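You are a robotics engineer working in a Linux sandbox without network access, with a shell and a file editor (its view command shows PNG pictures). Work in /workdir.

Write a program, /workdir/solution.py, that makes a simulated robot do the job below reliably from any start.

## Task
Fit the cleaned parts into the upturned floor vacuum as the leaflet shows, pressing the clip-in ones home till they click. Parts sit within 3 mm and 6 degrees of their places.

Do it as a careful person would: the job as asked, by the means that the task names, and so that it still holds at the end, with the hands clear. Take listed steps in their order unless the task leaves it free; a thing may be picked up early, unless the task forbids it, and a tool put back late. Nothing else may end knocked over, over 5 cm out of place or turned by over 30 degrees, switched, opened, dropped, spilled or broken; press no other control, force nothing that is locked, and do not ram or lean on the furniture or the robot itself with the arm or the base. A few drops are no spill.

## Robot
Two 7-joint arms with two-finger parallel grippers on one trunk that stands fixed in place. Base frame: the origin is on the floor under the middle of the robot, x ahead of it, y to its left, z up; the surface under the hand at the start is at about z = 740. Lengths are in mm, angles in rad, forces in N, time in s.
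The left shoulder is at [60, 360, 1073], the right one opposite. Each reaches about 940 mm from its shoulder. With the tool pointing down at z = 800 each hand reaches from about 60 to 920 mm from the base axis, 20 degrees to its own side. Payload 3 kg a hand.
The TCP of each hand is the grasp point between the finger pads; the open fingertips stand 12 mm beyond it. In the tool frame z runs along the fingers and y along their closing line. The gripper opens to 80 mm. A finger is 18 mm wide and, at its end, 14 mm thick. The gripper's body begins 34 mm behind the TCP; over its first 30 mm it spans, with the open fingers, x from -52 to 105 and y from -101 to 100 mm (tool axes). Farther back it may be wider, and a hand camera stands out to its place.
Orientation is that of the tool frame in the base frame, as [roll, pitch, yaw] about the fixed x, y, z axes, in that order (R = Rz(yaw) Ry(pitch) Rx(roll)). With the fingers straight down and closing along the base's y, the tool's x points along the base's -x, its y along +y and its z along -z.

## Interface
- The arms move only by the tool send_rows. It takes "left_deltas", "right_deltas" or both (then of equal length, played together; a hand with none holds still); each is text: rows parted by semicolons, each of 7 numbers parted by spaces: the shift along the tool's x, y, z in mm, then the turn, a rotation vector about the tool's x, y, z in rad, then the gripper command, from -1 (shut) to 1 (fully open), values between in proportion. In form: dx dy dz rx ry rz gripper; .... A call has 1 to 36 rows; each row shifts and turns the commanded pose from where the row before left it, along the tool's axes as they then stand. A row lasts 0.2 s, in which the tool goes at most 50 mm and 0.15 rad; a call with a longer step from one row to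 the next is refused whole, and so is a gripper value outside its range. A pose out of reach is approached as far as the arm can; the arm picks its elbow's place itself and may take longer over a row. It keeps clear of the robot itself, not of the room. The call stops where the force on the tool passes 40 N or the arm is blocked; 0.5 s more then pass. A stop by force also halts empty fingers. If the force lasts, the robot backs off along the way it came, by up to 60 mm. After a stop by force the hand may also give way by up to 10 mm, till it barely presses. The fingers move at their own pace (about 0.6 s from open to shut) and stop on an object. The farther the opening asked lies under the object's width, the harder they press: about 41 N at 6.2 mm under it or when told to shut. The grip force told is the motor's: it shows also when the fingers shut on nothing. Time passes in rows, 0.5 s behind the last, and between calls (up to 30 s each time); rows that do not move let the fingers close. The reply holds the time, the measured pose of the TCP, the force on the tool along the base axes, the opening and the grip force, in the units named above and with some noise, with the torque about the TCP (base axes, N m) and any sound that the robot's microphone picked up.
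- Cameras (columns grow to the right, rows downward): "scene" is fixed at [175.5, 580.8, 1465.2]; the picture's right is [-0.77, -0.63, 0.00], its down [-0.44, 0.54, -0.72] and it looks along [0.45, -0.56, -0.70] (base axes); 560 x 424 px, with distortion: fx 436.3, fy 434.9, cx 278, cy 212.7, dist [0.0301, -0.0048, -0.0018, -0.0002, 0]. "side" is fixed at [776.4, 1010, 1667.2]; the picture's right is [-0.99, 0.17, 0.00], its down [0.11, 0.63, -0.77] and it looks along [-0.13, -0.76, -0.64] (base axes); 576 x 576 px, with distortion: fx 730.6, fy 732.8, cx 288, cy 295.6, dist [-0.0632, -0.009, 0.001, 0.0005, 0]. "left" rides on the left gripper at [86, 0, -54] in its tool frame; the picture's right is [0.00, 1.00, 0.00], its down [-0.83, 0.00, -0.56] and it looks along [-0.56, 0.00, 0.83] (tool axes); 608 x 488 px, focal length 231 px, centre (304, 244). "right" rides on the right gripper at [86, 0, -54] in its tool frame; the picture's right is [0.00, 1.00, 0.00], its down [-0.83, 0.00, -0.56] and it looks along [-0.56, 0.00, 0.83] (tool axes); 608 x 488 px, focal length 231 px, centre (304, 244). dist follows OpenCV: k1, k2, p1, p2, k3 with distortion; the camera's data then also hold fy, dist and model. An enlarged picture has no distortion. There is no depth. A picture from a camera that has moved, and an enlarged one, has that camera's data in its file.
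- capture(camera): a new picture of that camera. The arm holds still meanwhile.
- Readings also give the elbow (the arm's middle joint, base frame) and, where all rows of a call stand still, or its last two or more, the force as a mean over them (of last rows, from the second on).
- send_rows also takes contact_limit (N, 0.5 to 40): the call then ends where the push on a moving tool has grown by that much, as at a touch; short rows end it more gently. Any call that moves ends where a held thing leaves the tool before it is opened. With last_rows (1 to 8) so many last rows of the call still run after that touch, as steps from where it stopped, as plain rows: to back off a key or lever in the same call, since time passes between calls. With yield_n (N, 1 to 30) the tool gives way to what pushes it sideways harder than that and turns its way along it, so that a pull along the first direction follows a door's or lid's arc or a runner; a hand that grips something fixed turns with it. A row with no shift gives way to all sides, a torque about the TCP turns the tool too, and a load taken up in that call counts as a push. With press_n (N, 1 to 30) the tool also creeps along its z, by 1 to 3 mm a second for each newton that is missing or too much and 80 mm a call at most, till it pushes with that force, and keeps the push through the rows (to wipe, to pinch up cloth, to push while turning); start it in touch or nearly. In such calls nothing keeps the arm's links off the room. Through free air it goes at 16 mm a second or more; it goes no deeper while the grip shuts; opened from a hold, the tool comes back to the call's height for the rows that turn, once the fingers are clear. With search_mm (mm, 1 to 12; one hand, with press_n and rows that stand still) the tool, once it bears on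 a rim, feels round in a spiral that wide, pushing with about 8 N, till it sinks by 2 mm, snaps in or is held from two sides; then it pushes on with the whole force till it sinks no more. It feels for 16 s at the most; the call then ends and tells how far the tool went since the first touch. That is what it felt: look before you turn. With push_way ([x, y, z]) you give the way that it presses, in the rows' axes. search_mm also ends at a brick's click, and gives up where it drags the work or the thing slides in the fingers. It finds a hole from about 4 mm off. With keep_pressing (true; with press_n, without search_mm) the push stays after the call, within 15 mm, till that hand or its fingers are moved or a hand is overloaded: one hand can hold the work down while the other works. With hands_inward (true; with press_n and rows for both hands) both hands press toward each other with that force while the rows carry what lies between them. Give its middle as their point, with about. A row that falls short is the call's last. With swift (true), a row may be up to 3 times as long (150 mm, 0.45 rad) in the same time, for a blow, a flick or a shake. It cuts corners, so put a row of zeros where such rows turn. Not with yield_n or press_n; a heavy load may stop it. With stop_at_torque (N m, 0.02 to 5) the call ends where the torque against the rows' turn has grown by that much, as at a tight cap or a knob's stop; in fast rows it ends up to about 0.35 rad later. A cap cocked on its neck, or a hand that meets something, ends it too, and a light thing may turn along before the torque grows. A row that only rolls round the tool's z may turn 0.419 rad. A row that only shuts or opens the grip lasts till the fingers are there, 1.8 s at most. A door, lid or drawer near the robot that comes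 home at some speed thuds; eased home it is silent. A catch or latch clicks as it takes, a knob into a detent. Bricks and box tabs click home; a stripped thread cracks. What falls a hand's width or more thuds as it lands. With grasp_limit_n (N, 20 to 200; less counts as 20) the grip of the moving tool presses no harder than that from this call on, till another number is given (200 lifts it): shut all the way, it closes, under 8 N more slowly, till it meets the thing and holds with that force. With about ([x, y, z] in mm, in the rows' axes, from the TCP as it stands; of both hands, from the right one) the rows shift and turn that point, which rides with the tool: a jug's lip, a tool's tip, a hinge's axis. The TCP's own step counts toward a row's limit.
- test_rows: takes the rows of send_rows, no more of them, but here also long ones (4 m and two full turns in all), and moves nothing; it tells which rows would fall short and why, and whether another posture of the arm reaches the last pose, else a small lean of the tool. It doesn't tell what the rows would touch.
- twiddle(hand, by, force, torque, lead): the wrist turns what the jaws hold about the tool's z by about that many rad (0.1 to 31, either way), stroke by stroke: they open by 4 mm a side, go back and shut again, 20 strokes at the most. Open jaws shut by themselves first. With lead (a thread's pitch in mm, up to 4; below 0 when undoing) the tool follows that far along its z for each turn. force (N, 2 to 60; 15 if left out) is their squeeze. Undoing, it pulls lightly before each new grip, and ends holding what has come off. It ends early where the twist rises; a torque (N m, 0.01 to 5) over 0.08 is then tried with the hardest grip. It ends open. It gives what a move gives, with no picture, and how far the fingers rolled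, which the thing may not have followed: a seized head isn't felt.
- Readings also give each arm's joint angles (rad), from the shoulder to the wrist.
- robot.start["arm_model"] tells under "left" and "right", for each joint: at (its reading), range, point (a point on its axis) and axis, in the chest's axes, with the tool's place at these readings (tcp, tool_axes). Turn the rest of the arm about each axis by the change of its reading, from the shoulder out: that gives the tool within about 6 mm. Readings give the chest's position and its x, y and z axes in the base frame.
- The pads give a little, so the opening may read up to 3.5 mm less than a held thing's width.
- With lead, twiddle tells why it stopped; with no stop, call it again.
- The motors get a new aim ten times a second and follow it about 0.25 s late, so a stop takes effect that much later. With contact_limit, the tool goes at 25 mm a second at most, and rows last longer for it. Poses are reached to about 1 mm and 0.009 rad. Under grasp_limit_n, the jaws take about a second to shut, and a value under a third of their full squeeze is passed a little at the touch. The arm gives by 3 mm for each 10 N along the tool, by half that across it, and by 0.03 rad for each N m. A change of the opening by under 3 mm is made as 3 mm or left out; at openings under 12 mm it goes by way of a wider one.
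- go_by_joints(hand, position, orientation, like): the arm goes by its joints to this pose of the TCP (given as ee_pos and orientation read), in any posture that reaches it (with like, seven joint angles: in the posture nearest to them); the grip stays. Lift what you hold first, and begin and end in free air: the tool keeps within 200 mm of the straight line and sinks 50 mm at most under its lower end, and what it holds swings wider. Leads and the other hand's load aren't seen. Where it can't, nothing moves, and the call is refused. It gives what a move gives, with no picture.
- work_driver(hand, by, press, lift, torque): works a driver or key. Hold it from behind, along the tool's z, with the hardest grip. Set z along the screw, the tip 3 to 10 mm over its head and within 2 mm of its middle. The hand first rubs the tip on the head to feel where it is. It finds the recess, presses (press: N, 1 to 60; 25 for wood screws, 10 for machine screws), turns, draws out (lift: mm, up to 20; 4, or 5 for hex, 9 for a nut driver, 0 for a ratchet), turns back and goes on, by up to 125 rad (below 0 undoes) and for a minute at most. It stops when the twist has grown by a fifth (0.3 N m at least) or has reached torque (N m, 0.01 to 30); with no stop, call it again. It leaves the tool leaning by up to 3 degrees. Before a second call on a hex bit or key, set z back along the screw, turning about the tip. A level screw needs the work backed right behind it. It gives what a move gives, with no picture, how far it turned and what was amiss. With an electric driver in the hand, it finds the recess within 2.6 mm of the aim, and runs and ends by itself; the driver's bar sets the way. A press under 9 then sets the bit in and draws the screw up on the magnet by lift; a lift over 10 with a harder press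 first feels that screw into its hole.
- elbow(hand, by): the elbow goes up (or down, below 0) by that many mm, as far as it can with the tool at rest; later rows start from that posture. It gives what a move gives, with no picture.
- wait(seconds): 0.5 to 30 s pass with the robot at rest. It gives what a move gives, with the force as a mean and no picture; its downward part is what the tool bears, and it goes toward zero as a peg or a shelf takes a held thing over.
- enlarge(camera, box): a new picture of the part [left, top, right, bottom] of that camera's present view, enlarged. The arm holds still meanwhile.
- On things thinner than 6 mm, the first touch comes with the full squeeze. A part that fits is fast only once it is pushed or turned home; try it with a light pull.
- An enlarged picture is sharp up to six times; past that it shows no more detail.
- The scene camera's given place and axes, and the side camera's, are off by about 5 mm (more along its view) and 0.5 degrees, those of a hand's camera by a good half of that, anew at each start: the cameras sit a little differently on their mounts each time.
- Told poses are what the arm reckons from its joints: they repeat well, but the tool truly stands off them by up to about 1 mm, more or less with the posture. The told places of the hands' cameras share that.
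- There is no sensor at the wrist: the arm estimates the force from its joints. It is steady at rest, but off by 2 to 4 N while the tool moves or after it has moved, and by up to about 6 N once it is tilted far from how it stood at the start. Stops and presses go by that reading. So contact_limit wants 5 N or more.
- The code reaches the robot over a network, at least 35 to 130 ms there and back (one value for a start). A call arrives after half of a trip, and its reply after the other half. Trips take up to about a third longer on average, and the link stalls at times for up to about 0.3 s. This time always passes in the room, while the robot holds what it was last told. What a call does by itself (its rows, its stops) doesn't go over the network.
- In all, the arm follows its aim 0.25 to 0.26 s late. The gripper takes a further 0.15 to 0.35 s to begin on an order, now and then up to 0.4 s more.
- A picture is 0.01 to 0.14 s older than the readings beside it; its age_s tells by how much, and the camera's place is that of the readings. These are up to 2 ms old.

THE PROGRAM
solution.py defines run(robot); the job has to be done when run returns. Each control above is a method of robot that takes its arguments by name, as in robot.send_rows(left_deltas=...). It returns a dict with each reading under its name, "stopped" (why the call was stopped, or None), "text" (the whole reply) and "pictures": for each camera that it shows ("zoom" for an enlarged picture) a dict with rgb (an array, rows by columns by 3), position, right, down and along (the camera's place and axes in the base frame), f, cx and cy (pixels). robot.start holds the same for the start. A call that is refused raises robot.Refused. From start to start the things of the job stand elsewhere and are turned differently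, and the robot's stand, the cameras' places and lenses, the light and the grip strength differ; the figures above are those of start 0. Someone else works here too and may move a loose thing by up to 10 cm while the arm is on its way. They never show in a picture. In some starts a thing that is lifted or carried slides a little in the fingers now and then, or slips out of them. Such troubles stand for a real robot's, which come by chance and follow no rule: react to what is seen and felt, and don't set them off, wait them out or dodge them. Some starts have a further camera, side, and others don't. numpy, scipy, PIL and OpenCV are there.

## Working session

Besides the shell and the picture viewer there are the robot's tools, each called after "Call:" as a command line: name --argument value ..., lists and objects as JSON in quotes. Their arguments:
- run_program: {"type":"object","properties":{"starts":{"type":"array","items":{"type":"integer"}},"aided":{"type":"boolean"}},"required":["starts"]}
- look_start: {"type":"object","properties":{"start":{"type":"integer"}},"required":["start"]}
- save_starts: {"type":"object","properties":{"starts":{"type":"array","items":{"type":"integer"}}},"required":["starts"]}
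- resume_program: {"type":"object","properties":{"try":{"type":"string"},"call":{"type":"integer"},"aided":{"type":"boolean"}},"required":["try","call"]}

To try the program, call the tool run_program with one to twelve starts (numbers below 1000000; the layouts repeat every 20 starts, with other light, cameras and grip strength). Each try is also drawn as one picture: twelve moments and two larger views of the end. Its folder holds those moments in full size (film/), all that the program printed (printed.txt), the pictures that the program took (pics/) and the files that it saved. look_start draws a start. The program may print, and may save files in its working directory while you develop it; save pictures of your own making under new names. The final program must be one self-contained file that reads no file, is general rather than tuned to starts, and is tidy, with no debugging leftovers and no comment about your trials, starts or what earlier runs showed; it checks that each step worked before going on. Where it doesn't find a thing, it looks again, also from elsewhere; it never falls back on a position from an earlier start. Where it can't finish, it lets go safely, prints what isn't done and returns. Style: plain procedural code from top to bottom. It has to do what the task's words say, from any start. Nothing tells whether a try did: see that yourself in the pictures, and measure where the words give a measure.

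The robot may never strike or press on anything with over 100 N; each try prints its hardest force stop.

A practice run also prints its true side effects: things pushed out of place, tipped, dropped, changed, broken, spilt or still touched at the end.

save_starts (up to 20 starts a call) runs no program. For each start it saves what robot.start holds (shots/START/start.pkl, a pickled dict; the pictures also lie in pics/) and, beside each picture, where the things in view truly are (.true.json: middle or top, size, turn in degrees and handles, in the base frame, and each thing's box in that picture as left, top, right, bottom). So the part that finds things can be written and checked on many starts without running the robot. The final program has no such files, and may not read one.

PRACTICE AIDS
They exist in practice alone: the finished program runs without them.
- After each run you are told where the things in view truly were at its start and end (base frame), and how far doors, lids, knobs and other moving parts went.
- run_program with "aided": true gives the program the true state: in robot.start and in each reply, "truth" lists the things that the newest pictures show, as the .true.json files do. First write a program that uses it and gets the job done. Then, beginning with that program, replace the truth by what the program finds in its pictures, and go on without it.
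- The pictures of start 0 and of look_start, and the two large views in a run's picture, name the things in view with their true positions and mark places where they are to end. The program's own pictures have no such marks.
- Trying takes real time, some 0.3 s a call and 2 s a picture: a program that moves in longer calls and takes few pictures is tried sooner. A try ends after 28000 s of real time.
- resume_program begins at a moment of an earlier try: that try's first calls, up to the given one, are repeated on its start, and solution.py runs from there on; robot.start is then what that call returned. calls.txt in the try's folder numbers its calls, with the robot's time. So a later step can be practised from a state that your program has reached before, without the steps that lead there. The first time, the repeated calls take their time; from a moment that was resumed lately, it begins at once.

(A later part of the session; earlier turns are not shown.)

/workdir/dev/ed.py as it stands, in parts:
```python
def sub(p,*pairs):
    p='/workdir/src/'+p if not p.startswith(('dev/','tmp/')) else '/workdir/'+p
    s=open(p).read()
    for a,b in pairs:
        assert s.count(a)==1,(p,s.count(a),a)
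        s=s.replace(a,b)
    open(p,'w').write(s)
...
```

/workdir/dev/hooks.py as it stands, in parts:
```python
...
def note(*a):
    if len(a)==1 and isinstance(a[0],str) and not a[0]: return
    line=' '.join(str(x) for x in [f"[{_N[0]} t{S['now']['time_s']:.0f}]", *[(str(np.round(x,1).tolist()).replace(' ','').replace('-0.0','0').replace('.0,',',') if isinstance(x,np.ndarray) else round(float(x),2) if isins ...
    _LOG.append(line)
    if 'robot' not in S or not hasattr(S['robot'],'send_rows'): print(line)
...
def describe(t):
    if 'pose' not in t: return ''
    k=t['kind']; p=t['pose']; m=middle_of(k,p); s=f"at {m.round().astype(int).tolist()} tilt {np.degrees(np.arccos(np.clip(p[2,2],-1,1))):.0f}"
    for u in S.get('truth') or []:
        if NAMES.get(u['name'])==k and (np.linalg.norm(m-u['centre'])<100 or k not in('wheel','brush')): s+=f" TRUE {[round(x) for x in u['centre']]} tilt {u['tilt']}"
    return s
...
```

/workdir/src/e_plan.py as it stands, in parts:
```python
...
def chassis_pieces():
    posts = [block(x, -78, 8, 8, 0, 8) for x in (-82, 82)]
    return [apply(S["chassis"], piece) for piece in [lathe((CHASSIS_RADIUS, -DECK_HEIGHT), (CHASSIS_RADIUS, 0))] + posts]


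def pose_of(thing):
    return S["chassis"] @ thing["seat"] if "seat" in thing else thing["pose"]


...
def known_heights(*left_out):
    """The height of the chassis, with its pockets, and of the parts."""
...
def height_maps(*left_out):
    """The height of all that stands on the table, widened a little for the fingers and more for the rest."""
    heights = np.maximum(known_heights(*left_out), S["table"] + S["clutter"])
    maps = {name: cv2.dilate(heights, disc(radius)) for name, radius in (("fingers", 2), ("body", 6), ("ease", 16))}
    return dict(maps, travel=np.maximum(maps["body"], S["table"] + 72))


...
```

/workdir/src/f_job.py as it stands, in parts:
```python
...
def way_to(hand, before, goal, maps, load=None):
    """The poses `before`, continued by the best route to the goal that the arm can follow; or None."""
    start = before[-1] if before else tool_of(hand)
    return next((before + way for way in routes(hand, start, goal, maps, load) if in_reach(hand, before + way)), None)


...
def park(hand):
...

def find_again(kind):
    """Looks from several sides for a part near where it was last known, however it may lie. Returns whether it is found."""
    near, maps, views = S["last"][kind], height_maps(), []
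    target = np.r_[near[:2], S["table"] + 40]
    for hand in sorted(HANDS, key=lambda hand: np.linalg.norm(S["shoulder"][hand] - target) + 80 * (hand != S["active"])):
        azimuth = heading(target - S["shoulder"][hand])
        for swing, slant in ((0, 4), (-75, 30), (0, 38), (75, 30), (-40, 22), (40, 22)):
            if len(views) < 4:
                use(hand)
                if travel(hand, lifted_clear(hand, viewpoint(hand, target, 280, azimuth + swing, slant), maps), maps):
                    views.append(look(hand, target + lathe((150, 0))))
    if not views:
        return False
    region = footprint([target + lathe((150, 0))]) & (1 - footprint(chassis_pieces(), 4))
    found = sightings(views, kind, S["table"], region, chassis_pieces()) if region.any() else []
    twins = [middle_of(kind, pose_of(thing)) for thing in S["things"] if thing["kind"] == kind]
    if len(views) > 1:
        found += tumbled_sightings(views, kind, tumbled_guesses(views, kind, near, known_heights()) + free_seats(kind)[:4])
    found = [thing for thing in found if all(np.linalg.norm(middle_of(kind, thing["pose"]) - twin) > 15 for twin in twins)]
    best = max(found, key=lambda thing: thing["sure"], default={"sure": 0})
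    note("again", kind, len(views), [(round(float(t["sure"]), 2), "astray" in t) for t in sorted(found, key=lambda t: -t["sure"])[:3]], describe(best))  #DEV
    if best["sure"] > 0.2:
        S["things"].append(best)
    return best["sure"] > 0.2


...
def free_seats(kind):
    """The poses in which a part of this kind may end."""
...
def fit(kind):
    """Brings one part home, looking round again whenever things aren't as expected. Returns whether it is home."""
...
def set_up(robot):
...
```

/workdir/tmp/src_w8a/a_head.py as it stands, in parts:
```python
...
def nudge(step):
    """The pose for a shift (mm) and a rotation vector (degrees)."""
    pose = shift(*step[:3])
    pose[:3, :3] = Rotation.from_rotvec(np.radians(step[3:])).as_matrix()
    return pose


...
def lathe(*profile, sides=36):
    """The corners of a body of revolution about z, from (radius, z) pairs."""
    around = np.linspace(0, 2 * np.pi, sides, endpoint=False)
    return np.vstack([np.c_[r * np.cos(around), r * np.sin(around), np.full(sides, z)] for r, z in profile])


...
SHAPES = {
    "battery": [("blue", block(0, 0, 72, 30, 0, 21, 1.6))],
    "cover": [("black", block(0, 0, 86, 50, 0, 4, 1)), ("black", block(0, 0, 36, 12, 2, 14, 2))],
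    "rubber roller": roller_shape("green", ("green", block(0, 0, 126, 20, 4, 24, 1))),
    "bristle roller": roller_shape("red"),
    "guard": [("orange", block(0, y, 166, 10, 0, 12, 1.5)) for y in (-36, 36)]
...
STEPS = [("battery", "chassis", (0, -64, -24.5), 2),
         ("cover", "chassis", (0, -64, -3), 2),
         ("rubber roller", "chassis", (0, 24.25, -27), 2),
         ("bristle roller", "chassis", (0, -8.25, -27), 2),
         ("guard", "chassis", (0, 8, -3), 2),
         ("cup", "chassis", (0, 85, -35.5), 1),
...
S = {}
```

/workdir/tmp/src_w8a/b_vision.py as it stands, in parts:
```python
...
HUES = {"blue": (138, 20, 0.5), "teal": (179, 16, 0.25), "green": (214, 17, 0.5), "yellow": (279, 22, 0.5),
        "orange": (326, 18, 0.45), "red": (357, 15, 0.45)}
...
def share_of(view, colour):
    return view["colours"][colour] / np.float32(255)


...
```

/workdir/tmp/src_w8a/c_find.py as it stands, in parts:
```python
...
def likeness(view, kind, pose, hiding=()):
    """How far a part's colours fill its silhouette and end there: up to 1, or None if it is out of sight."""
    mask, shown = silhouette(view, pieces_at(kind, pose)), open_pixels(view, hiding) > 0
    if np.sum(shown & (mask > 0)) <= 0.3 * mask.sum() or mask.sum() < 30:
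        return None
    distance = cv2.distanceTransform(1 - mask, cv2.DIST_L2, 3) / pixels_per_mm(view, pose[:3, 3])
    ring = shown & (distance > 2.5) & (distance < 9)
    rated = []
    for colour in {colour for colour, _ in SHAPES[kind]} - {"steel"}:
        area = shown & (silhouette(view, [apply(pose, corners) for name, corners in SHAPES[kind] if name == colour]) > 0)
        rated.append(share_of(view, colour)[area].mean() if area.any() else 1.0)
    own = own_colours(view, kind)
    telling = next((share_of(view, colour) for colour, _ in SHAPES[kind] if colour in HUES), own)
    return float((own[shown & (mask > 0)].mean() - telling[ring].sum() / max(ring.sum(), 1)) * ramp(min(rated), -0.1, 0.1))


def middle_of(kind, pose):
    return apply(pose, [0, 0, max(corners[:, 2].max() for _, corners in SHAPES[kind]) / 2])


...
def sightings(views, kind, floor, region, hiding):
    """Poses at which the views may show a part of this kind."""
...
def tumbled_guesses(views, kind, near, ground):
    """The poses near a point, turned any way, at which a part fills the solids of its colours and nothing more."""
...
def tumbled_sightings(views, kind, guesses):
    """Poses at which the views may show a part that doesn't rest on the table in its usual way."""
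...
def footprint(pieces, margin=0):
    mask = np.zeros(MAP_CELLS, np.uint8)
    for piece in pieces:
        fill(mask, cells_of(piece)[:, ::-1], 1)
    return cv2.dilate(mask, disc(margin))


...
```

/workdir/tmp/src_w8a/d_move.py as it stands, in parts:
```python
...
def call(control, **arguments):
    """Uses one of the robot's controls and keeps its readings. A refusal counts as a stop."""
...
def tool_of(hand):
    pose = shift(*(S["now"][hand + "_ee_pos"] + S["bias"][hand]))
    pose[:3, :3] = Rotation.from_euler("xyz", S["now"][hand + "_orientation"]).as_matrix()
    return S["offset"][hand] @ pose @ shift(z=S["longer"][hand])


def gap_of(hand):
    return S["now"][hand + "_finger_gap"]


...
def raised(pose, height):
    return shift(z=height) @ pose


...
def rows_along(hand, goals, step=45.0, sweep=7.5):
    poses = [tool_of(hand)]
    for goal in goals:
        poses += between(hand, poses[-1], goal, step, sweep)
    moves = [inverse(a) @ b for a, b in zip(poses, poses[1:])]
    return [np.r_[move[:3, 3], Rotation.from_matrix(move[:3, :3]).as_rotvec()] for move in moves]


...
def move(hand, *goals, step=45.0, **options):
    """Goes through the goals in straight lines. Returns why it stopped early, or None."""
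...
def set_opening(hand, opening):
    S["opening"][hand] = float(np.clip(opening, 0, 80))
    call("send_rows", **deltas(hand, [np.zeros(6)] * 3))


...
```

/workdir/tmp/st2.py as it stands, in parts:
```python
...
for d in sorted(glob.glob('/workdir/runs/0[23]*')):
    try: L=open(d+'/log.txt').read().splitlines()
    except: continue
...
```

```bash
cd /workdir && cat src/b_vision.py | sed -n 1,271p
```

```text
# ---------------------------------------------------------------- pictures

HUES = {"blue": (138, 20, 0.5), "teal": (179, 16, 0.25), "green": (214, 17, 0.5), "yellow": (279, 22, 0.5),
        "orange": (326, 18, 0.45), "red": (357, 15, 0.45)}
MAT_CHROMA = np.array([-0.24, 0.20])


def ramp(value, low, high):
    return np.clip((value - low) / (high - low), 0, 1)


def log_colour(rgb):
    """Chroma (log red/green, log blue/green) and log brightness."""
    log = np.log(cv2.GaussianBlur(rgb.astype(np.float32), (0, 0), 0.8) + 4)
    return log[..., [0, 2]] - log[..., 1:2], log.mean(axis=2)


def colour_maps(chroma, light):
    """How surely each pixel has each colour; light is the log brightness over the mat's."""
    strength = np.linalg.norm(chroma, axis=2)
    hue = np.degrees(np.arctan2(chroma[..., 1], chroma[..., 0]))
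    maps = {name: ramp(strength, least - 0.1, least + 0.1) * ramp(abs((hue - mid + 180) % 360 - 180), span + 5, span - 5)
            for name, (mid, span, least) in HUES.items()}
    plain = ramp(strength, 0.22, 0.12)
    maps["black"] = np.maximum(plain * ramp(light, 0.05, -0.3), ramp(strength, 0.5, 0.3) * ramp(light, -1.2, -1.7))
    maps["white"] = plain * ramp(light, -0.5, 0.1) * ramp(chroma[..., 1], -0.125, -0.055)
    maps["steel"] = plain
    maps["mat"] = ramp(np.linalg.norm(chroma - MAT_CHROMA, axis=2), 0.18, 0.1)
    return {name: np.round(255 * image).astype(np.uint8) for name, image in maps.items()}


def share_of(view, colour):
    return view["colours"][colour] / np.float32(255)


def make_view(picture, hand, gap):
    """A picture with its colours sorted out; the mat sets the white balance, or till then the gripper's grey body."""
    chroma, light = log_colour(picture["rgb"])
    cast, level = S["balance"].get(hand) or (np.median(chroma[-30:], axis=(0, 1)), 4.55)
    mat = np.linalg.norm(chroma - cast - MAT_CHROMA, axis=2) < 0.12
    if mat.mean() > 0.08:
        if hand not in S["balance"]:
            cast = np.median(chroma[mat], axis=0) - MAT_CHROMA
        level = np.percentile(light[mat], 60)
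        S["balance"][hand] = cast, level
    told = shift(*picture["position"])
    told[:3, :3] = Rotation.from_matrix(np.c_[picture["right"], picture["down"], picture["along"]]).as_matrix()
    tool = S["offset"][hand] @ told @ inverse(CAMERA_ON_TOOL) @ shift(z=S["longer"][hand])
    chroma, light = chroma - np.float32(cast), light - np.float32(level)
    view = {"rgb": picture["rgb"], "chroma": chroma, "light": light, "colours": colour_maps(chroma, light),
            "hand": hand, "tool": tool, "told": told, "f": picture["f"], "centre": np.array([picture["cx"], picture["cy"]]) - 0.5}
    view["open"] = cv2.erode(1 - silhouette(view, hand_pieces(tool, gap)), np.ones((7, 7)), borderValue=0)
    return view


def camera_of(view):
    return S["offset"][view["hand"]] @ view["told"] @ S["mount"][view["hand"]]


def project(view, points, camera=None):
    seen = apply(inverse(camera_of(view) if camera is None else camera), points)
    return seen[..., :2] / np.maximum(seen[..., 2:], 5) * view["f"] + view["centre"]


def pixels_per_mm(view, point):
    return view["f"] / max(apply(inverse(camera_of(view)), point)[2], 20)


def sample(image, pixels, outside=0):
    pixels = pixels.astype(np.float32)
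    return cv2.remap(image, pixels[..., 0], pixels[..., 1], cv2.INTER_LINEAR, borderValue=outside)


def fill(image, pixels, value):
    hull = cv2.convexHull(np.round(np.clip(pixels, -5000, 5000) * 8).astype(np.int32))
    cv2.fillConvexPoly(image, hull, value, shift=3)


def silhouette(view, pieces):
    mask = np.zeros(view["rgb"].shape[:2], np.uint8)
    for piece in pieces:
        fill(mask, project(view, piece), 1)
    return mask


def hand_pieces(tool, gap):
    pieces = [block(0, 0, 46, 210, -100, -33)]
    for side in (-1, 1):
        pieces += [block(0, side * (gap / 2 + 7), 20, 15, -11, 12),
                   np.vstack([block(0, side * (gap / 2 + 9), 21, 14, -11, -10),
                              block(0, side * (gap / 2 + 17), 24, 21, -38, -25)])]
    return [apply(tool, piece) for piece in pieces]


def open_pixels(view, hiding=()):
    """1 where neither the hand itself nor one of the given convex pieces covers the picture."""
    return view["open"] & cv2.erode(1 - silhouette(view, hiding), np.ones((5, 5))) if len(hiding) else view["open"]


def under_deck(view, points):
    """Whether the chassis' deck hides each point from the camera."""
    eye, points = (apply(inverse(S["chassis"]), p) for p in (camera_of(view)[:3, 3], points))
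    x, y, _ = np.moveaxis(eye + (points - eye) * (eye[2] + 2) / np.maximum(eye[2] - points[..., 2:], 1), -1, 0)
    hidden = (points[..., 2] < -3) & (np.hypot(x, y) < CHASSIS_RADIUS)
    for middle_x, middle_y, length, width, _, floor in POCKETS:
        hidden &= (abs(x - middle_x) > length / 2) | (abs(y - middle_y) > width / 2) | (floor > -10)
    return hidden


def pieces_at(kind, pose):
    return [apply(pose, corners) for _, corners in SHAPES[kind]]


# ---------------------------------------------------------------- fitting outlines to edges

def part_outline(view, kind, pose):
    """Points on a part's silhouette (in its own frame), their outward normals in the picture and their colours."""
    shape = SHAPES[kind]
    drawn = [project(view, corners).astype(np.float32) for corners in pieces_at(kind, pose)]
    spacing = max(3.0, 1.2 * pixels_per_mm(view, pose[:3, 3]))
    points, normals, colours = [], [], []
    for index, ((colour, corners), pixels) in enumerate(zip(shape, drawn)):
        a = cv2.convexHull(pixels, returnPoints=False)[:, 0]
        b = np.roll(a, -1)
        lengths = np.linalg.norm(pixels[b] - pixels[a], axis=1) + 1e-6
        ends = np.cumsum(lengths)
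        run = np.arange(spacing / 2, ends[-1], max(spacing, ends[-1] / 400))
        i = np.searchsorted(ends, run)
        rest = ((ends[i] - run) / lengths[i])[:, None]
        way = (pixels[b[i]] - pixels[a[i]]) / lengths[i, None]
        normal = np.c_[way[:, 1], -way[:, 0]]
        normal *= np.sign(np.sum((pixels[a[i]] - pixels.mean(axis=0)) * normal, axis=1))[:, None]
        spot = corners[a[i]] * rest + corners[b[i]] * (1 - rest)
        free = np.ones(view["rgb"].shape[:2], np.uint8)
        for other in drawn[:index] + drawn[index + 1:]:
            fill(free, other, 0)
        at = project(view, apply(pose, spot))
        if len(at):
            keep = (sample(free, np.stack([at, at + 3 * normal])).min(axis=0) > 0) & ~under_deck(view, apply(pose, spot))
            points += list(spot[keep])
            normals += list(normal[keep])
            colours += [colour] * int(np.sum(keep))
    return np.reshape(points, (-1, 3)), np.reshape(normals, (-1, 2)), np.array(colours)


def chassis_edges():
    """Points on the deck's rim and on its pockets' edges, with the way off the deck at each."""
    around = np.radians(np.arange(0, 360, 2.5))
    radial = np.c_[np.cos(around), np.sin(around), 0 * around]
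    points, ways = [radial * CHASSIS_RADIUS, radial[::9] * 5.6 + [0, -113, 0]], [radial, -radial[::9]]
    for x, y, length, width, z, _ in POCKETS:
        for side in (-1, 1):
            for across, reach, span in (([1, 0, 0], length, width), ([0, 1, 0], width, length)):
                along = np.outer(np.arange(3 - span / 2, span / 2 - 2, 4), [across[1], across[0], 0])
                points.append([x, y, z] + side * reach / 2 * np.array(across) + along)
                ways.append(np.tile(-side * np.array(across), (len(along), 1)))
    points, ways = np.vstack(points), np.vstack(ways)
    notch = (abs(points[:, 0]) < 17) & (abs(abs(points[:, 1] + 64) - 16) < 1)
    return points[~notch], ways[~notch]


def chassis_outline(view, pose):
    points, ways = chassis_edges()
    at = project(view, apply(pose, points))
    along = project(view, apply(pose, points + 0.1 * np.cross(ways, [0, 0, 1]))) - at
    normals = np.c_[along[:, 1], -along[:, 0]] / (np.linalg.norm(along, axis=1)[:, None] + 1e-9)
    normals *= np.sign(np.sum((project(view, apply(pose, points + 0.1 * ways)) - at) * normals, axis=1))[:, None]
    return points, normals, np.full(len(points), "deck")


def find_edges(view, pixels, normals, colours, reach, band):
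    """Along each normal, the offset (px) of the edge where the point's colour ends, and how clear it is."""
    steps = np.arange(-reach - band - 2, reach + band + 2.1, 0.5)
    line = pixels[:, None] + steps[:, None] * normals[:, None]
    sideways = np.c_[-normals[:, 1], normals[:, 0]][:, None]
    rgb = view["rgb"].astype(np.float32)
    profile = sum(sample(rgb, line + k * sideways) for k in (-1.5, 0, 1.5)) / 3
    slope = 2 * gaussian_filter1d(profile, 1.6, axis=1, order=1) / np.sqrt(profile.mean(axis=2, keepdims=True) + 20)
    if colours[0] == "deck":
        steep, fits = -slope.mean(axis=2), 1.0
    else:
        member = np.zeros(line.shape[:2], np.float32)
        for colour in set(colours):
            member[colours == colour] = sample(share_of(view, colour), line[colours == colour])
        member = gaussian_filter1d(member, band, axis=1)
        fits = np.clip(np.roll(member, int(2 * band), axis=1) - np.roll(member, -int(2 * band), axis=1), 0, 1)
        fits += np.where(np.isin(colours, ("white", "steel")), 0.4, 0.15)[:, None]
        steep = np.linalg.norm(slope, axis=2) / np.sqrt(3)
    peak = (steep >= np.roll(steep, 1, axis=1)) & (steep > np.roll(steep, -1, axis=1)) & (abs(steps) <= reach)
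    clear = peak * np.clip(steep, 0, None) / (abs(steep) + 0.6) * fits
    rows = np.arange(len(pixels))
    best = np.clip(np.argmax(clear * np.exp(-(steps / reach) ** 2), axis=1), 1, len(steps) - 2)
    before, top, after = (steep[rows, best + k] for k in (-1, 0, 1))
    between = np.clip((before - after) / np.minimum(before - 2 * top + after, -1e-6), -1, 1) / 4
    return steps[best] + between, clear[rows, best]


def outline_of(kind):
    return chassis_outline if kind == "chassis" else lambda view, pose: part_outline(view, kind, pose)


def traced_outline(view, kind, pose):
    """A held part's outline just as this view shows it, in the tool's frame, for later views to be compared with."""
    points, normals, colours = part_outline(view, kind, pose)
    points, camera = apply(pose, points), camera_of(view)
    pixels, scale = project(view, points), pixels_per_mm(view, points.mean(axis=0))
    offsets, clear = find_edges(view, pixels, normals, colours, max(2.0, 1.5 * scale), max(1.5, 0.6 * scale))
    points += (offsets * apply(inverse(camera), points)[:, 2] / view["f"])[:, None] * (normals @ camera[:3, :2].T)
    keep = (clear > 0.2) & (sample(view["open"], pixels[None])[0] > 0)
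    return apply(inverse(view["tool"]), points[keep]), normals[keep], colours[keep]


def fit_outline(views, outline, place, slack, reaches, hiding=()):
    """Finds the numbers q for which a thing's outline best lies on the edges in the views.

    place(q, view) gives the thing's pose and the camera's; slack says how far each number may stray from 0.
    Returns q, the share of the outline that has found an edge, and that share in the direction of q where it is least."""
    slack = np.r_[slack, 0.3]  # the last number lets the outline grow or shrink a little
    q = np.zeros(len(slack))
    masks = [open_pixels(view, hiding) for view in views]
    for reach in reaches:
        marks = []
        for view, mask in zip(views, masks):
            pose, camera = place(q[:-1], view)
            points, normals, colours = outline(view, pose)
            if len(points) < 12:
                continue
            pixels = project(view, apply(pose, points), camera)
            seen = sample(mask, pixels[None])[0] > 0
            if seen.sum() < 12:
                continue
            scale = pixels_per_mm(view, apply(pose, points[seen]).mean(axis=0))
            offsets, clear = find_edges(view, pixels[seen], normals[seen], colours[seen],
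                                        max(2.0, reach * scale), max(1.5, 0.6 * scale))
            marks.append((view, points[seen], normals[seen], pixels[seen] + offsets[:, None] * normals[seen], scale, clear))
        if not marks:
            return q[:-1], 0.0, 0.0

        def misses(numbers):
            rows = []
            for view, points, normals, edge, scale, _ in marks:
                pose, camera = place(numbers[:-1], view)
                rows.append(np.sum((project(view, apply(pose, points), camera) - edge) * normals, axis=1) / scale)
            return np.concatenate(rows) + numbers[-1]

        clear = np.concatenate([mark[5] for mark in marks])
        grain = np.concatenate([np.full(len(mark[5]), 1 / mark[4]) for mark in marks])
        spread = np.maximum(reach / 4, 0.35 * grain)
        for _ in range(4):
            miss = misses(q)
            jacobian = np.stack([(misses(q + 0.01 * unit) - miss) / 0.01 for unit in np.eye(len(q))], axis=1)
            weight = clear / (1 + (miss / spread) ** 2) / (spread + 0.3) ** 2 / 4
            normal = jacobian.T @ (weight[:, None] * jacobian) + np.diag(slack ** -2)
            q = q - np.linalg.solve(normal, jacobian.T @ (weight * miss) + q / slack ** 2)
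    found = (abs(misses(q)) < 0.5 + 0.6 * grain) & (clear > 0.15)
    got, wanted = (rows.T @ rows + np.diag(4 * slack ** -2) for rows in (jacobian[found], jacobian))
    S['grown'] = q[-1]  #DEV
    return q[:-1], float(found.mean()), float(np.linalg.eigvals(np.linalg.solve(wanted, got)).real.min())


def fit_pose(views, kind, pose, slack, reaches, hiding=()):
    """Refines a pose; slack is for shifts along and turns about the base's axes through the thing's middle."""
    middle = pose[:3, 3] if kind == "chassis" else np.vstack(pieces_at(kind, pose)).mean(axis=0)

    def moved(q):
        return shift(*middle) @ nudge(q) @ shift(*-middle) @ pose

    q, *supports = fit_outline(views, outline_of(kind), lambda q, view: (moved(q), camera_of(view)), slack, reaches, hiding)
    return moved(q), *supports
```

```bash
cd /workdir && grep -H -E "\] again (wheel|caster)" runs/0[23]*/log.txt | sed -e 's/runs\///; s/\/log.txt//; s/ t[0-9]*\]//; s/True/T/g; s/False/F/g; s/, / /g; s/_start/_/' | cut -c1-130 | awk '{print}' | tail -75
```

```text
022_111:[899 again caster 4 [(0.05 F) (0.05 F) (0.04 T)] at [696 141 752] tilt 90
022_111:[966 again caster 4 [(0.1 T) (0.1 T) (0.09 T)] at [591 58 810] tilt 2
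022_111:[1028 again caster 4 [(0.1 T) (0.1 T) (0.09 T)] at [591 58 809] tilt 2
022_112:[577 again wheel 4 [(0.77 F) (0.56 T) (0.55 T)] at [700 377 756] tilt 90
022_115:[501 again wheel 4 [(0.84 F) (0.7 T) (0.14 T)] at [499 243 756] tilt 90
022_117:[508 again wheel 4 [(0.89 F) (0.74 T) (0.74 T)] at [722 352 754] tilt 90
024_111:[433 again wheel 4 [(0.8 F) (0.6 T) (0.6 T)] at [312 -176 756] tilt 90
024_115:[475 again wheel 4 [(0.72 F) (0.22 T) (0.13 F)] at [655 125 755] tilt 90
024_126:[439 again wheel 4 [(0.86 F) (0.7 T) (0.7 T)] at [729 430 755] tilt 90
024_126:[659 again caster 4 [(0.66 F) (0.03 T) (0.02 T)] at [387 -182 752] tilt 90
024_130:[681 again caster 4 [(0.77 F) (0.12 T) (0.04 F)] at [334 -391 753] tilt 90
025_143:[488 again wheel 4 [(0.03 T) (0.03 T) (0.02 F)] at [314 96 796] tilt 4
025_143:[547 again wheel 4 [(0.03 T) (0.03 T) (0.01 F)] at [316 100 795] tilt 5
025_143:[696 again wheel 4 [(0.03 T) (0.03 T) (0.02 F)] at [315 100 795] tilt 4
025_147:[474 again wheel 4 [(0.86 F) (0.74 T) (0.74 T)] at [677 123 756] tilt 90
025_148:[537 again wheel 4 [(0.88 F) (0.76 T) (0.24 F)] at [560 226 757] tilt 90
025_149:[416 again wheel 4 [(0.86 F) (0.73 T) (0.18 F)] at [690 422 755] tilt 90
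026_153:[975 again wheel 4 [(0.89 F) (0.74 T) (0.74 T)] at [492 327 755] tilt 90 TRUE [494 326 755] tilt 90
026_153:[1018 again wheel 4 [(0.9 F) (0.75 T) (0.75 T)] at [492 327 755] tilt 90 TRUE [494 327 755] tilt 90
026_153:[1128 again wheel 4 [(0.83 F) (0.69 T) (0.68 T)] at [603 275 755] tilt 90 TRUE [604 275 755] tilt 90
026_153:[1255 again caster 4 [(0.77 F) (0.47 T) (0.4 T)] at [537 -82 752] tilt 90 TRUE [538 -82 752] tilt 90
026_153:[1302 again caster 4 [(0.6 F) (0.31 T) (0.29 T)] at [612 378 752] tilt 90 TRUE [613 378 752] tilt 90
026_153:[1355 again caster 4 [(0.02 F) (0.02 F) (0.02 F)] at [298 190 752] tilt 90 TRUE [93 315 14] tilt 126
026_153:[1438 again caster 4 [(0.02 F) (0.01 F) (0.01 F)] at [298 190 752] tilt 90 TRUE [93 315 14] tilt 126
026_153:[1526 again caster 4 [(0.02 F) (0.01 F) (0.01 F)] at [294 192 752] tilt 90 TRUE [93 315 14] tilt 126
028_159:[675 again caster 4 [(0.02 T) (0.01 T) (0.01 T)] at [462 130 812] tilt 73
028_159:[744 again caster 4 [(0.03 T) (0.03 T) (0.03 T)] at [464 136 808] tilt 59
028_159:[813 again caster 4 [(0.04 T) (0.03 T) (0.03 T)] at [464 137 809] tilt 63
028_159:[890 again caster 4 [(0.03 T) (0.03 T) (0.03 T)] at [463 137 812] tilt 79
028_159:[959 again caster 4 [(0.03 T) (0.03 T) (0.03 T)] at [464 138 815] tilt 103
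028_163:[536 again wheel 4 [(0.81 F) (0.59 T) (0.59 T)] at [552 451 755] tilt 90
028_163:[654 again wheel 4 [(0.82 F) (0.68 T) (0.4 T)] at [678 464 755] tilt 90
028_163:[773 again caster 4 [(0.65 F) (0.32 T) (0.1 T)] at [454 -313 752] tilt 90
029_164:[544 again wheel 4 [(0.75 F) (0.61 T) (0.61 T)] at [584 170 755] tilt 90
029_167:[521 again wheel 4 [(0.92 F) (0.78 T) (0.76 T)] at [660 124 755] tilt 90
029_167:[565 again wheel 4 [(0.69 F) (0.58 T) (0.58 T)] at [475 150 770] tilt 0
029_169:[511 again wheel 4 [(0.8 F) (0.66 T) (0.66 T)] at [618 301 756] tilt 90
030_170:[631 again caster 4 [(0.38 T) (0.32 F) (0.02 T)] at [321 -129 752] tilt 54
030_172:[452 again wheel 4 [(0.88 F) (0.74 T) (0.37 T)] at [366 346 755] tilt 90
030_173:[408 again wheel 4 [(0.38 T) (0.38 T) (0.37 T)] at [492 332 768] tilt 135
030_173:[468 again wheel 4 [(0.38 T) (0.37 T) (0.37 T)] at [491 332 769] tilt 135
030_173:[527 again wheel 4 [(0.36 T) (0.36 T) (0.36 T)] at [492 332 769] tilt 135
030_173:[586 again wheel 4 [(0.36 T) (0.36 T) (0.36 T)] at [491 332 768] tilt 135
033_173:[408 again wheel 4 [(0.38 T) (0.38 T) (0.38 T)] at [491 332 769] tilt 135
033_173:[451 again wheel 4 [(0.63 F) (0.55 T) (0.55 T)] at [506 409 770] tilt 0
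033_173:[485 again wheel 4 [(0.86 F) (0.73 T) (0.19 T)] at [487 471 755] tilt 90
```

```bash
cd /workdir && cat > tmp/e1.py <<'E'
exec(open('/workdir/dev/ed.py').read())
sub('f_job.py',
('''def find_again(kind):
    """Looks from several sides for a part near where it was last known, however it may lie. Returns whether it is found."""
    near, maps, views = S["last"][kind], height_maps(), []
    target = np.r_[near[:2], S["table"] + 40]
''','''def best_sighting(views, kind, near):
    """The surest pose at which the views show a lost part near a point, however it may lie."""
    region = footprint([near + lathe((150, 0))]) & (1 - footprint(chassis_pieces(), 4))
    found = sightings(views, kind, S["table"], region, chassis_pieces()) if region.any() else []
    found += tumbled_sightings(views, kind, tumbled_guesses(views, kind, near, known_heights()) + free_seats(kind)[:4])
    twins = [middle_of(kind, pose_of(thing)) for thing in S["things"] if thing["kind"] == kind]
    found = [thing for thing in found if all(np.linalg.norm(middle_of(kind, thing["pose"]) - twin) > 15 for twin in twins)]
    S["found"] = found = sorted(found, key=lambda t: -t["sure"])  #DEV
    note("again", kind, len(views), [(round(float(t["sure"]), 2), "astray" in t) for t in found[:3]], describe(found[0]) if found else "")  #DEV
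    return max(found, key=lambda thing: thing["sure"], default={"sure": 0})


def find_again(kind):
    """Looks from several sides for a part near where it was last known. Returns whether it is found."""
    target, maps, views = np.r_[S["last"][kind][:2], S["table"] + 40], height_maps(), []
'''),
('''    if not views:
        return False
    region = footprint([target + lathe((150, 0))]) & (1 - footprint(chassis_pieces(), 4))
    found = sightings(views, kind, S["table"], region, chassis_pieces()) if region.any() else []
    twins = [middle_of(kind, pose_of(thing)) for thing in S["things"] if thing["kind"] == kind]
    if len(views) > 1:
        found += tumbled_sightings(views, kind, tumbled_guesses(views, kind, near, known_heights()) + free_seats(kind)[:4])
    found = [thing for thing in found if all(np.linalg.norm(middle_of(kind, thing["pose"]) - twin) > 15 for twin in twins)]
    best = max(found, key=lambda thing: thing["sure"], default={"sure": 0})
    note("again", kind, len(views), [(round(float(t["sure"]), 2), "astray" in t) for t in sorted(found, key=lambda t: -t["sure"])[:3]], describe(best))  #DEV
    if best["sure"] > 0.2:''','''    note("near", kind, target)  #DEV
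    best = best_sighting(views, kind, target) if len(views) > 1 else {"sure": 0}
    if best["sure"] > 0.2:'''))
sub('c_find.py',
('''    telling = next((share_of(view, colour) for colour, _ in SHAPES[kind] if colour in HUES), own)
''','''    telling = share_of(view, next(colour for colour in (*HUES, "black", "white") if colour in dict(SHAPES[kind])))
'''))
E
python3 tmp/e1.py
cat > dev/drop2.py <<'E'
# dev only: lets parts go over the chassis, to practise the recovery; goes on with the next step after a failure
_travel=travel; _dropped={}; _rng=[None]; _step=[0]
def travel(hand, goal, maps=None, load=None):
    n=_step[0]
    if _rng[0] is None: _rng[0]=np.random.default_rng(int(abs(S['robot'].start['left_ee_pos'][1])*10)+DROP_SEED)
    if load is not None and _dropped.get(n,0)<DROPS.get(n,0) and np.linalg.norm((goal-S['chassis'])[:2,3])<150:
        way=way_to(hand,[],goal,maps,load)
        if way:
            rows=rows_along(hand,way,25); T=tool_of(hand); over=[]
            for i,r in enumerate(rows):
                T=T@nudge(np.r_[r[:3],np.degrees(r[3:])])
                if np.linalg.norm((T-S['chassis'])[:2,3])<150: over.append(i)
            _dropped[n]=_dropped.get(n,0)+1
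            i=max(1,int(_rng[0].choice(over+[len(rows)]))-2)
            def text(rows,grip): return ';'.join(' '.join(f'{v:.5f}' for v in (*r,grip)) for r in rows)
            g=min(1,(gap_of(hand)+14)/40-1)
            while i>30: call('send_rows',**{hand+'_deltas':text(rows[:20],-1)}); rows=rows[20:]; i-=20
            call('send_rows',**{hand+'_deltas':text(rows[:i],-1)+';'+text((rows+[np.zeros(6)]*4)[i:i+4],g)})
            call('wait',seconds=0.5); move(hand,raised(tool_of(hand),15)); set_opening(hand,0); call('wait',seconds=1)
            note('DROPPED',STEPS[n][0],'at',tool_of(hand)[:3,3])
            return False
    return _travel(hand,goal,maps,load)
_survey=survey
def survey():
    if S['surveys']>=_limit[0]: S['stale']=False; return
    _survey()
_limit=[1]
def _run(robot):
    set_up(robot); res=[]
    for k,step in enumerate(STEPS):
        _step[0]=k; _limit[0]=S['surveys']+1
        ok=fit(step[0]); res.append(ok); note('STEP',k,step[0],ok)
    park(S['active']); print('failed steps',[k for k,ok in enumerate(res) if not ok])
DROP_SEED=0; DROPS={8:2,9:2,10:3,11:1,12:1}
E
python3 dev/build.py dev/drop2.py
```

```text
1922 lines
```

Call:
run_program --starts '[180,181,183,184,185,187,189]' --aided true

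```text
start 180: the program ran to its end; ended at 2567 s after 1576 calls; force stops 0; side effects: none; picture: runs/034_start180/film.png
truly, at the start (base frame, mm): floor vacuum chassis middle [650.0, -17.0, 773.0], turned -88.0 degrees; bristle roller middle [520.0, 329.0, 754.0], turned -116.0 degrees; rubber roller middle [448.0, -6.0, 754.0], turned -97.0 degrees; battery pack middle [667.0, -227.0, 750.0], turned -119.0 degrees; dust cup middle [553.0, -234.0, 762.0], turned 68.0 degrees; pleated filter middle [499.0, -426.0, 757.0], turned 80.0 degrees; brush guard middle [680.0, 235.0, 746.0], turned -80.0 degrees; wheel unit middle [511.0, 195.0, 755.0], turned -24.0 degrees; wheel unit middle [795.0, 328.0, 755.0], turned -30.0 degrees; battery cover middle [687.0, -348.0, 747.0], turned -75.0 degrees; ball caster middle [462.0, -351.0, 752.0], turned -58.0 degrees; corner brush middle [770.0, -225.0, 748.0], turned -66.0 degrees; corner brush middle [834.0, -359.0, 748.0], turned -94.0 degrees; dust cup lid middle [459.0, -182.0, 746.0], turned -94.0 degrees; caster stand middle [599.0, -355.0, 749.0], turned -90.0 degrees; trigger head middle [577.0, -495.0, 772.0], turned 0.0 degrees
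truly, at the end (base frame, mm): floor vacuum chassis middle [650.0, -17.0, 773.0], turned -89.0 degrees; bristle roller middle [643.0, -17.0, 785.0], turned 92.0 degrees; rubber roller middle [675.0, -17.0, 785.0], turned -88.0 degrees; battery pack middle [587.0, -18.0, 784.0], turned -88.0 degrees; dust cup middle [736.0, -14.0, 784.0], turned -89.0 degrees; pleated filter middle [737.0, -50.0, 783.0], turned -90.0 degrees; brush guard middle [658.0, -17.0, 801.0], turned -89.0 degrees; wheel unit middle [656.0, 87.0, 794.0], turned -88.0 degrees; wheel unit middle [661.0, -120.0, 794.0], turned -89.0 degrees; battery cover middle [586.0, -18.0, 802.0], turned -89.0 degrees; ball caster middle [606.0, -55.0, 813.0], turned -21.0 degrees; corner brush middle [610.0, -134.0, 806.0], turned -86.0 degrees; corner brush middle [570.0, 55.0, 806.0], turned -88.0 degrees; dust cup lid middle [736.0, -14.0, 809.0], turned -89.0 degrees
failed steps [10, 12]
calls 1576 t 2567 real 2261 MB 476 surveys 6 {'=====': 35, 'LOST': 13, 'felt': 1, 'SLID': 3, 'NO PLAN': 9, 'TIP': 1, 'again': 17, 'MISSING': 1}

start 181: the program ran to its end; ended at 2615 s after 1564 calls; force stops 7, the hardest at 57 N; side effects: none; picture: runs/034_start181/film.png
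truly, at the start (base frame, mm): floor vacuum chassis middle [522.0, 166.0, 773.0], turned -91.0 degrees; bristle roller middle [315.0, 171.0, 754.0], turned -97.0 degrees; rubber roller middle [362.0, 347.0, 754.0], turned -169.0 degrees; battery pack middle [539.0, -31.0, 750.0], turned -87.0 degrees; dust cup middle [371.0, -77.0, 762.0], turned -91.0 degrees; pleated filter middle [305.0, -166.0, 757.0], turned 174.0 degrees; brush guard middle [478.0, 440.0, 746.0], turned 178.0 degrees; wheel unit middle [632.0, 422.0, 755.0], turned -67.0 degrees; wheel unit middle [337.0, 438.0, 755.0], turned -30.0 degrees; battery cover middle [543.0, -215.0, 747.0], turned -95.0 degrees; ball caster middle [292.0, -81.0, 752.0], turned 113.0 degrees; corner brush middle [632.0, -33.0, 748.0], turned -62.0 degrees; corner brush middle [719.0, -188.0, 748.0], turned 123.0 degrees; dust cup lid middle [463.0, -62.0, 746.0], turned -96.0 degrees; red label bottle middle [529.0, -350.0, 800.0], turned -90.0 degrees; caster stand middle [449.0, -205.0, 749.0], turned -90.0 degrees
truly, at the end (base frame, mm): floor vacuum chassis middle [523.0, 192.0, 773.0], turned -93.0 degrees; bristle roller middle [515.0, 192.0, 785.0], turned -93.0 degrees; rubber roller middle [547.0, 191.0, 785.0], turned 87.0 degrees; battery pack middle [459.0, 196.0, 784.0], turned -92.0 degrees; dust cup middle [608.0, 187.0, 784.0], turned -93.0 degrees; pleated filter middle [605.0, 152.0, 783.0], turned -93.0 degrees; brush guard middle [531.0, 192.0, 801.0], turned 87.0 degrees; wheel unit middle [536.0, 180.0, 818.0], turned 174.0 degrees; wheel unit middle [605.0, 247.0, 830.0], turned -90.0 degrees; battery cover middle [459.0, 195.0, 802.0], turned -93.0 degrees; ball caster middle [404.0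, 181.0, 810.0], turned -133.0 degrees; corner brush middle [677.0, -95.0, 748.0], turned -59.0 degrees; corner brush middle [508.0, 140.0, 808.0], turned 1.0 degrees; dust cup lid middle [608.0, 187.0, 809.0], turned -93.0 degrees
failed steps [8, 9, 10, 11, 12]
calls 1564 t 2615 real 2479 MB 484 surveys 6 {'=====': 26, 'LOST': 7, 'felt': 5, 'SLID': 2, 'pushed clip': 6, 'NO PLAN': 20, 'NOT HOME': 3, 'again': 26, 'MISSING': 3, 'passed its limit': 7}

start 183: the program ran to its end; ended at 2252 s after 1388 calls; force stops 32, the hardest at 50 N; side effects: none; picture: runs/034_start183/film.png
truly, at the start (base frame, mm): floor vacuum chassis middle [416.0, 87.0, 773.0], turned 0.0 degrees; bristle roller middle [339.0, 393.0, 754.0], turned 130.0 degrees; rubber roller middle [444.0, 379.0, 754.0], turned -87.0 degrees; battery pack middle [607.0, 8.0, 750.0], turned -1.0 degrees; dust cup middle [380.0, -169.0, 762.0], turned -90.0 degrees; pleated filter middle [318.0, -117.0, 757.0], turned 6.0 degrees; brush guard middle [524.0, 365.0, 746.0], turned -90.0 degrees; wheel unit middle [611.0, 161.0, 755.0], turned -78.0 degrees; wheel unit middle [625.0, 294.0, 755.0], turned -25.0 degrees; battery cover middle [548.0, -236.0, 747.0], turned -81.0 degrees; ball caster middle [460.0, -311.0, 752.0], turned 145.0 degrees; corner brush middle [619.0, -104.0, 748.0], turned -70.0 degrees; corner brush middle [740.0, -239.0, 748.0], turned -150.0 degrees; dust cup lid middle [452.0, -131.0, 746.0], turned -92.0 degrees; red label bottle middle [529.0, -400.0, 800.0], turned -90.0 degrees; trigger head middle [582.0, -490.0, 772.0], turned 0.0 degrees
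truly, at the end (base frame, mm): floor vacuum chassis middle [416.0, 87.0, 773.0], turned 0.0 degrees; bristle roller middle [415.0, 78.0, 785.0], turned 180.0 degrees; rubber roller middle [416.0, 112.0, 785.0], turned 0.0 degrees; battery pack middle [416.0, 23.0, 784.0], turned -1.0 degrees; dust cup middle [416.0, 173.0, 784.0], turned 0.0 degrees; pleated filter middle [452.0, 172.0, 783.0], turned -1.0 degrees; brush guard middle [416.0, 95.0, 801.0], turned 0.0 degrees; wheel unit middle [611.0, 161.0, 755.0], turned -78.0 degrees; wheel unit middle [461.0, 110.0, 833.0], turned 0.0 degrees; battery cover middle [416.0, 23.0, 802.0], turned 179.0 degrees; ball caster middle [681.0, -25.0, 752.0], turned 112.0 degrees; corner brush middle [342.0, 9.0, 806.0], turned 0.0 degrees; corner brush middle [493.0, 15.0, 806.0], turned 120.0 degrees; dust cup lid middle [416.0, 173.0, 809.0], turned 0.0 degrees
failed steps [8, 9, 10]
calls 1388 t 2252 real 2054 MB 447 surveys 5 {'=====': 23, 'LOST': 5, 'pick failed': 2, 'felt': 1, 'pushed clip': 14, 'NO PLAN': 12, 'NOT HOME': 7, 'DRAG': 2, 'TIP': 1, 'again': 19, 'thud': 1, 'passed its limit': 32}

start 184: the program ran to its end; ended at 2117 s after 1307 calls; force stops 9, the hardest at 47 N; side effects: none; picture: runs/034_start184/film.png
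truly, at the start (base frame, mm): floor vacuum chassis middle [489.0, -60.0, 773.0], turned -90.0 degrees; bristle roller middle [359.0, 236.0, 754.0], turned 105.0 degrees; rubber roller middle [432.0, 207.0, 754.0], turned -87.0 degrees; battery pack middle [564.0, -265.0, 750.0], turned -93.0 degrees; dust cup middle [339.0, -408.0, 762.0], turned 20.0 degrees; pleated filter middle [360.0, -288.0, 757.0], turned -157.0 degrees; brush guard middle [518.0, 246.0, 746.0], turned -84.0 degrees; wheel unit middle [671.0, 221.0, 755.0], turned -148.0 degrees; wheel unit middle [709.0, 343.0, 755.0], turned -20.0 degrees; battery cover middle [543.0, -404.0, 747.0], turned -85.0 degrees; ball caster middle [623.0, -248.0, 752.0], turned -5.0 degrees; corner brush middle [643.0, -334.0, 748.0], turned 103.0 degrees; corner brush middle [779.0, -366.0, 748.0], turned -68.0 degrees; dust cup lid middle [459.0, -279.0, 746.0], turned -88.0 degrees; caster stand middle [449.0, -405.0, 749.0], turned -90.0 degrees; trigger head middle [427.0, -545.0, 772.0], turned 0.0 degrees
truly, at the end (base frame, mm): floor vacuum chassis middle [489.0, -60.0, 773.0], turned -90.0 degrees; bristle roller middle [481.0, -59.0, 785.0], turned 90.0 degrees; rubber roller middle [513.0, -59.0, 785.0], turned -90.0 degrees; dust cup middle [574.0, -59.0, 784.0], turned -90.0 degrees; pleated filter middle [574.0, -94.0, 783.0], turned -90.0 degrees; brush guard middle [497.0, -60.0, 801.0], turned -90.0 degrees; wheel unit middle [498.0, 34.0, 812.0], turned -90.0 degrees; wheel unit middle [497.0, -164.0, 794.0], turned -90.0 degrees; battery cover middle [425.0, -60.0, 802.0], turned -90.0 degrees; ball caster middle [458.0, -163.0, 810.0], turned -9.0 degrees; corner brush middle [404.0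, -138.0, 806.0], turned 149.0 degrees; corner brush middle [418.0, 26.0, 806.0], turned 30.0 degrees; dust cup lid middle [574.0, -59.0, 809.0], turned -90.0 degrees; green label bottle middle [444.0, -630.0, 800.0], turned -90.0 degrees; trigger head middle [427.0, -545.0, 772.0], turned 0.0 degrees
failed steps [9, 10]
calls 1307 t 2117 real 2159 MB 449 surveys 5 {'=====': 24, 'LOST': 5, 'felt': 11, 'SLID': 3, 'NO PLAN': 8, 'again': 10, 'MISSING': 4, 'thud': 1, 'passed its limit': 9}

start 185: the program ran to its end; ended at 2657 s after 1688 calls; force stops 8, the hardest at 53 N; side effects: none; picture: runs/034_start185/film.png
truly, at the start (base frame, mm): floor vacuum chassis middle [426.0, 106.0, 773.0], turned -168.0 degrees; bristle roller middle [411.0, 400.0, 754.0], turned -81.0 degrees; rubber roller middle [480.0, 366.0, 754.0], turned -90.0 degrees; battery pack middle [651.0, 48.0, 750.0], turned 6.0 degrees; dust cup middle [370.0, -161.0, 762.0], turned -65.0 degrees; pleated filter middle [523.0, -323.0, 757.0], turned 112.0 degrees; brush guard middle [624.0, 418.0, 746.0], turned 15.0 degrees; wheel unit middle [655.0, 145.0, 755.0], turned -141.0 degrees; wheel unit middle [789.0, 399.0, 755.0], turned 7.0 degrees; battery cover middle [615.0, -268.0, 747.0], turned -93.0 degrees; ball caster middle [794.0, -180.0, 752.0], turned 42.0 degrees; corner brush middle [667.0, -124.0, 748.0], turned -178.0 degrees; corner brush middle [714.0, -236.0, 748.0], turned 3.0 degrees; dust cup lid middle [525.0, -129.0, 746.0], turned 5.0 degrees; caster stand middle [499.0, -255.0, 749.0], turned -90.0 degrees; red label bottle middle [579.0, -400.0, 800.0], turned -90.0 degrees
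truly, at the end (base frame, mm): floor vacuum chassis middle [427.0, 106.0, 773.0], turned -168.0 degrees; bristle roller middle [424.0, 114.0, 785.0], turned 12.0 degrees; rubber roller middle [431.0, 81.0, 785.0], turned -168.0 degrees; battery pack middle [413.0, 168.0, 784.0], turned 11.0 degrees; dust cup middle [443.0, 23.0, 784.0], turned -168.0 degrees; pleated filter middle [409.0, 16.0, 783.0], turned 12.0 degrees; brush guard middle [428.0, 98.0, 801.0], turned 12.0 degrees; wheel unit middle [530.0, 119.0, 794.0], turned -168.0 degrees; wheel unit middle [326.0, 77.0, 794.0], turned -168.0 degrees; battery cover middle [414.0, 169.0, 802.0], turned -168.0 degrees; ball caster middle [475.0, 108.0, 803.0], turned 82.0 degrees; corner brush middle [418.0, 159.0, 808.0], turned 78.0 degrees; corner brush middle [494.0, 207.0, 806.0], turned 72.0 degrees; dust cup lid middle [443.0, 23.0, 809.0], turned -168.0 degrees
failed steps [10, 12]
calls 1688 t 2657 real 2360 MB 474 surveys 6 {'=====': 37, 'LOST': 12, 'pick failed': 2, 'felt': 1, 'SLID': 3, 'pushed clip': 4, 'NO PLAN': 10, 'NOT HOME': 2, 'again': 20, 'MISSING': 2, 'thud': 1, 'passed its limit': 8}

start 187: the program ran to its end; ended at 1955 s after 1307 calls; force stops 3, the hardest at 43 N; side effects: none; picture: runs/034_start187/film.png
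truly, at the start (base frame, mm): floor vacuum chassis middle [470.0, -69.0, 773.0], turned 178.0 degrees; bristle roller middle [451.0, 203.0, 754.0], turned -77.0 degrees; rubber roller middle [365.0, 231.0, 754.0], turned 89.0 degrees; battery pack middle [569.0, -327.0, 750.0], turned -141.0 degrees; dust cup middle [424.0, -285.0, 762.0], turned -90.0 degrees; pleated filter middle [353.0, -289.0, 757.0], turned -68.0 degrees; brush guard middle [558.0, 245.0, 746.0], turned 82.0 degrees; wheel unit middle [818.0, 216.0, 755.0], turned -92.0 degrees; wheel unit middle [678.0, 123.0, 755.0], turned 153.0 degrees; battery cover middle [624.0, -436.0, 747.0], turned 81.0 degrees; ball caster middle [649.0, -284.0, 752.0], turned -79.0 degrees; corner brush middle [678.0, -199.0, 748.0], turned -10.0 degrees; corner brush middle [744.0, -397.0, 748.0], turned -15.0 degrees; dust cup lid middle [369.0, -420.0, 746.0], turned -42.0 degrees; caster stand middle [499.0, -405.0, 749.0], turned -90.0 degrees; trigger head middle [477.0, -545.0, 772.0], turned 0.0 degrees
truly, at the end (base frame, mm): floor vacuum chassis middle [470.0, -67.0, 773.0], turned 179.0 degrees; bristle roller middle [470.0, -58.0, 785.0], turned -1.0 degrees; rubber roller middle [470.0, -90.0, 785.0], turned -1.0 degrees; battery pack middle [472.0, -3.0, 784.0], turned 179.0 degrees; dust cup middle [469.0, -151.0, 784.0], turned 179.0 degrees; pleated filter middle [433.0, -150.0, 783.0], turned -3.0 degrees; brush guard middle [470.0, -75.0, 801.0], turned 179.0 degrees; wheel unit middle [366.0, -72.0, 794.0], turned -1.0 degrees; wheel unit middle [563.0, -77.0, 812.0], turned 179.0 degrees; battery cover middle [472.0, -3.0, 802.0], turned 179.0 degrees; ball caster middle [552.0,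 -24.0, 810.0], turned -148.0 degrees; corner brush middle [559.0, 16.0, 806.0], turned 56.0 degrees; corner brush middle [382.0, 14.0, 806.0], turned 178.0 degrees; dust cup lid middle [469.0, -151.0, 809.0], turned 179.0 degrees; green label bottle middle [494.0, -630.0, 800.0], turned -90.0 degrees; trigger head middle [477.0, -545.0, 772.0], turned 0.0 degrees
failed steps [9, 10]
calls 1307 t 1955 real 1888 MB 451 surveys 5 {'=====': 24, 'LOST': 6, 'pick failed': 1, 'felt': 6, 'SLID': 1, 'NO PLAN': 8, 'TIP': 2, 'again': 16, 'MISSING': 3, '] out of reach': 10, 'passed its limit': 3}

start 189: the program ran to its end; ended at 2340 s after 1487 calls; force stops 0; side effects: none; picture: runs/034_start189/film.png
truly, at the start (base frame, mm): floor vacuum chassis middle [502.0, 86.0, 773.0], turned -87.0 degrees; bristle roller middle [355.0, 443.0, 754.0], turned -27.0 degrees; rubber roller middle [299.0, 150.0, 754.0], turned 81.0 degrees; battery pack middle [618.0, -102.0, 750.0], turned -172.0 degrees; dust cup middle [374.0, -135.0, 762.0], turned -90.0 degrees; pleated filter middle [299.0, -231.0, 757.0], turned -18.0 degrees; brush guard middle [506.0, 345.0, 746.0], turned -83.0 degrees; wheel unit middle [689.0, 420.0, 755.0], turned -10.0 degrees; wheel unit middle [621.0, 296.0, 755.0], turned 149.0 degrees; battery cover middle [543.0, -261.0, 747.0], turned -83.0 degrees; ball caster middle [538.0, -138.0, 752.0], turned 106.0 degrees; corner brush middle [279.0, -56.0, 748.0], turned -151.0 degrees; corner brush middle [732.0, -206.0, 748.0], turned -162.0 degrees; dust cup lid middle [454.0, -140.0, 746.0], turned -90.0 degrees; red label bottle middle [529.0, -400.0, 800.0], turned -90.0 degrees; caster stand middle [449.0, -255.0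, 749.0], turned -90.0 degrees
truly, at the end (base frame, mm): floor vacuum chassis middle [501.0, 86.0, 773.0], turned -88.0 degrees; bristle roller middle [492.0, 85.0, 785.0], turned -88.0 degrees; rubber roller middle [525.0, 88.0, 785.0], turned 92.0 degrees; battery pack middle [437.0, 84.0, 784.0], turned -87.0 degrees; dust cup middle [586.0, 89.0, 784.0], turned -88.0 degrees; pleated filter middle [587.0, 54.0, 783.0], turned 93.0 degrees; brush guard middle [509.0, 86.0, 801.0], turned -88.0 degrees; wheel unit middle [505.0, 190.0, 794.0], turned -88.0 degrees; wheel unit middle [513.0, -18.0, 794.0], turned -88.0 degrees; battery cover middle [437.0, 83.0, 802.0], turned 92.0 degrees; ball caster middle [401.0, 118.0, 810.0], turned 27.0 degrees; corner brush middle [427.0, -7.0, 806.0], turned -88.0 degrees; corner brush middle [427.0, 169.0, 806.0], turned 32.0 degrees; dust cup lid middle [586.0, 89.0, 809.0], turned -88.0 degrees; cleaning caddy middle [449.0, 670.0, 761.0], turned -90.0 degrees
failed steps [10]
calls 1487 t 2340 real 2080 MB 447 surveys 4 {'=====': 37, 'LOST': 10, 'felt': 1, 'NO PLAN': 5, 'TIP': 1, 'again': 13, 'MISSING': 1, 'thud': 2}
```

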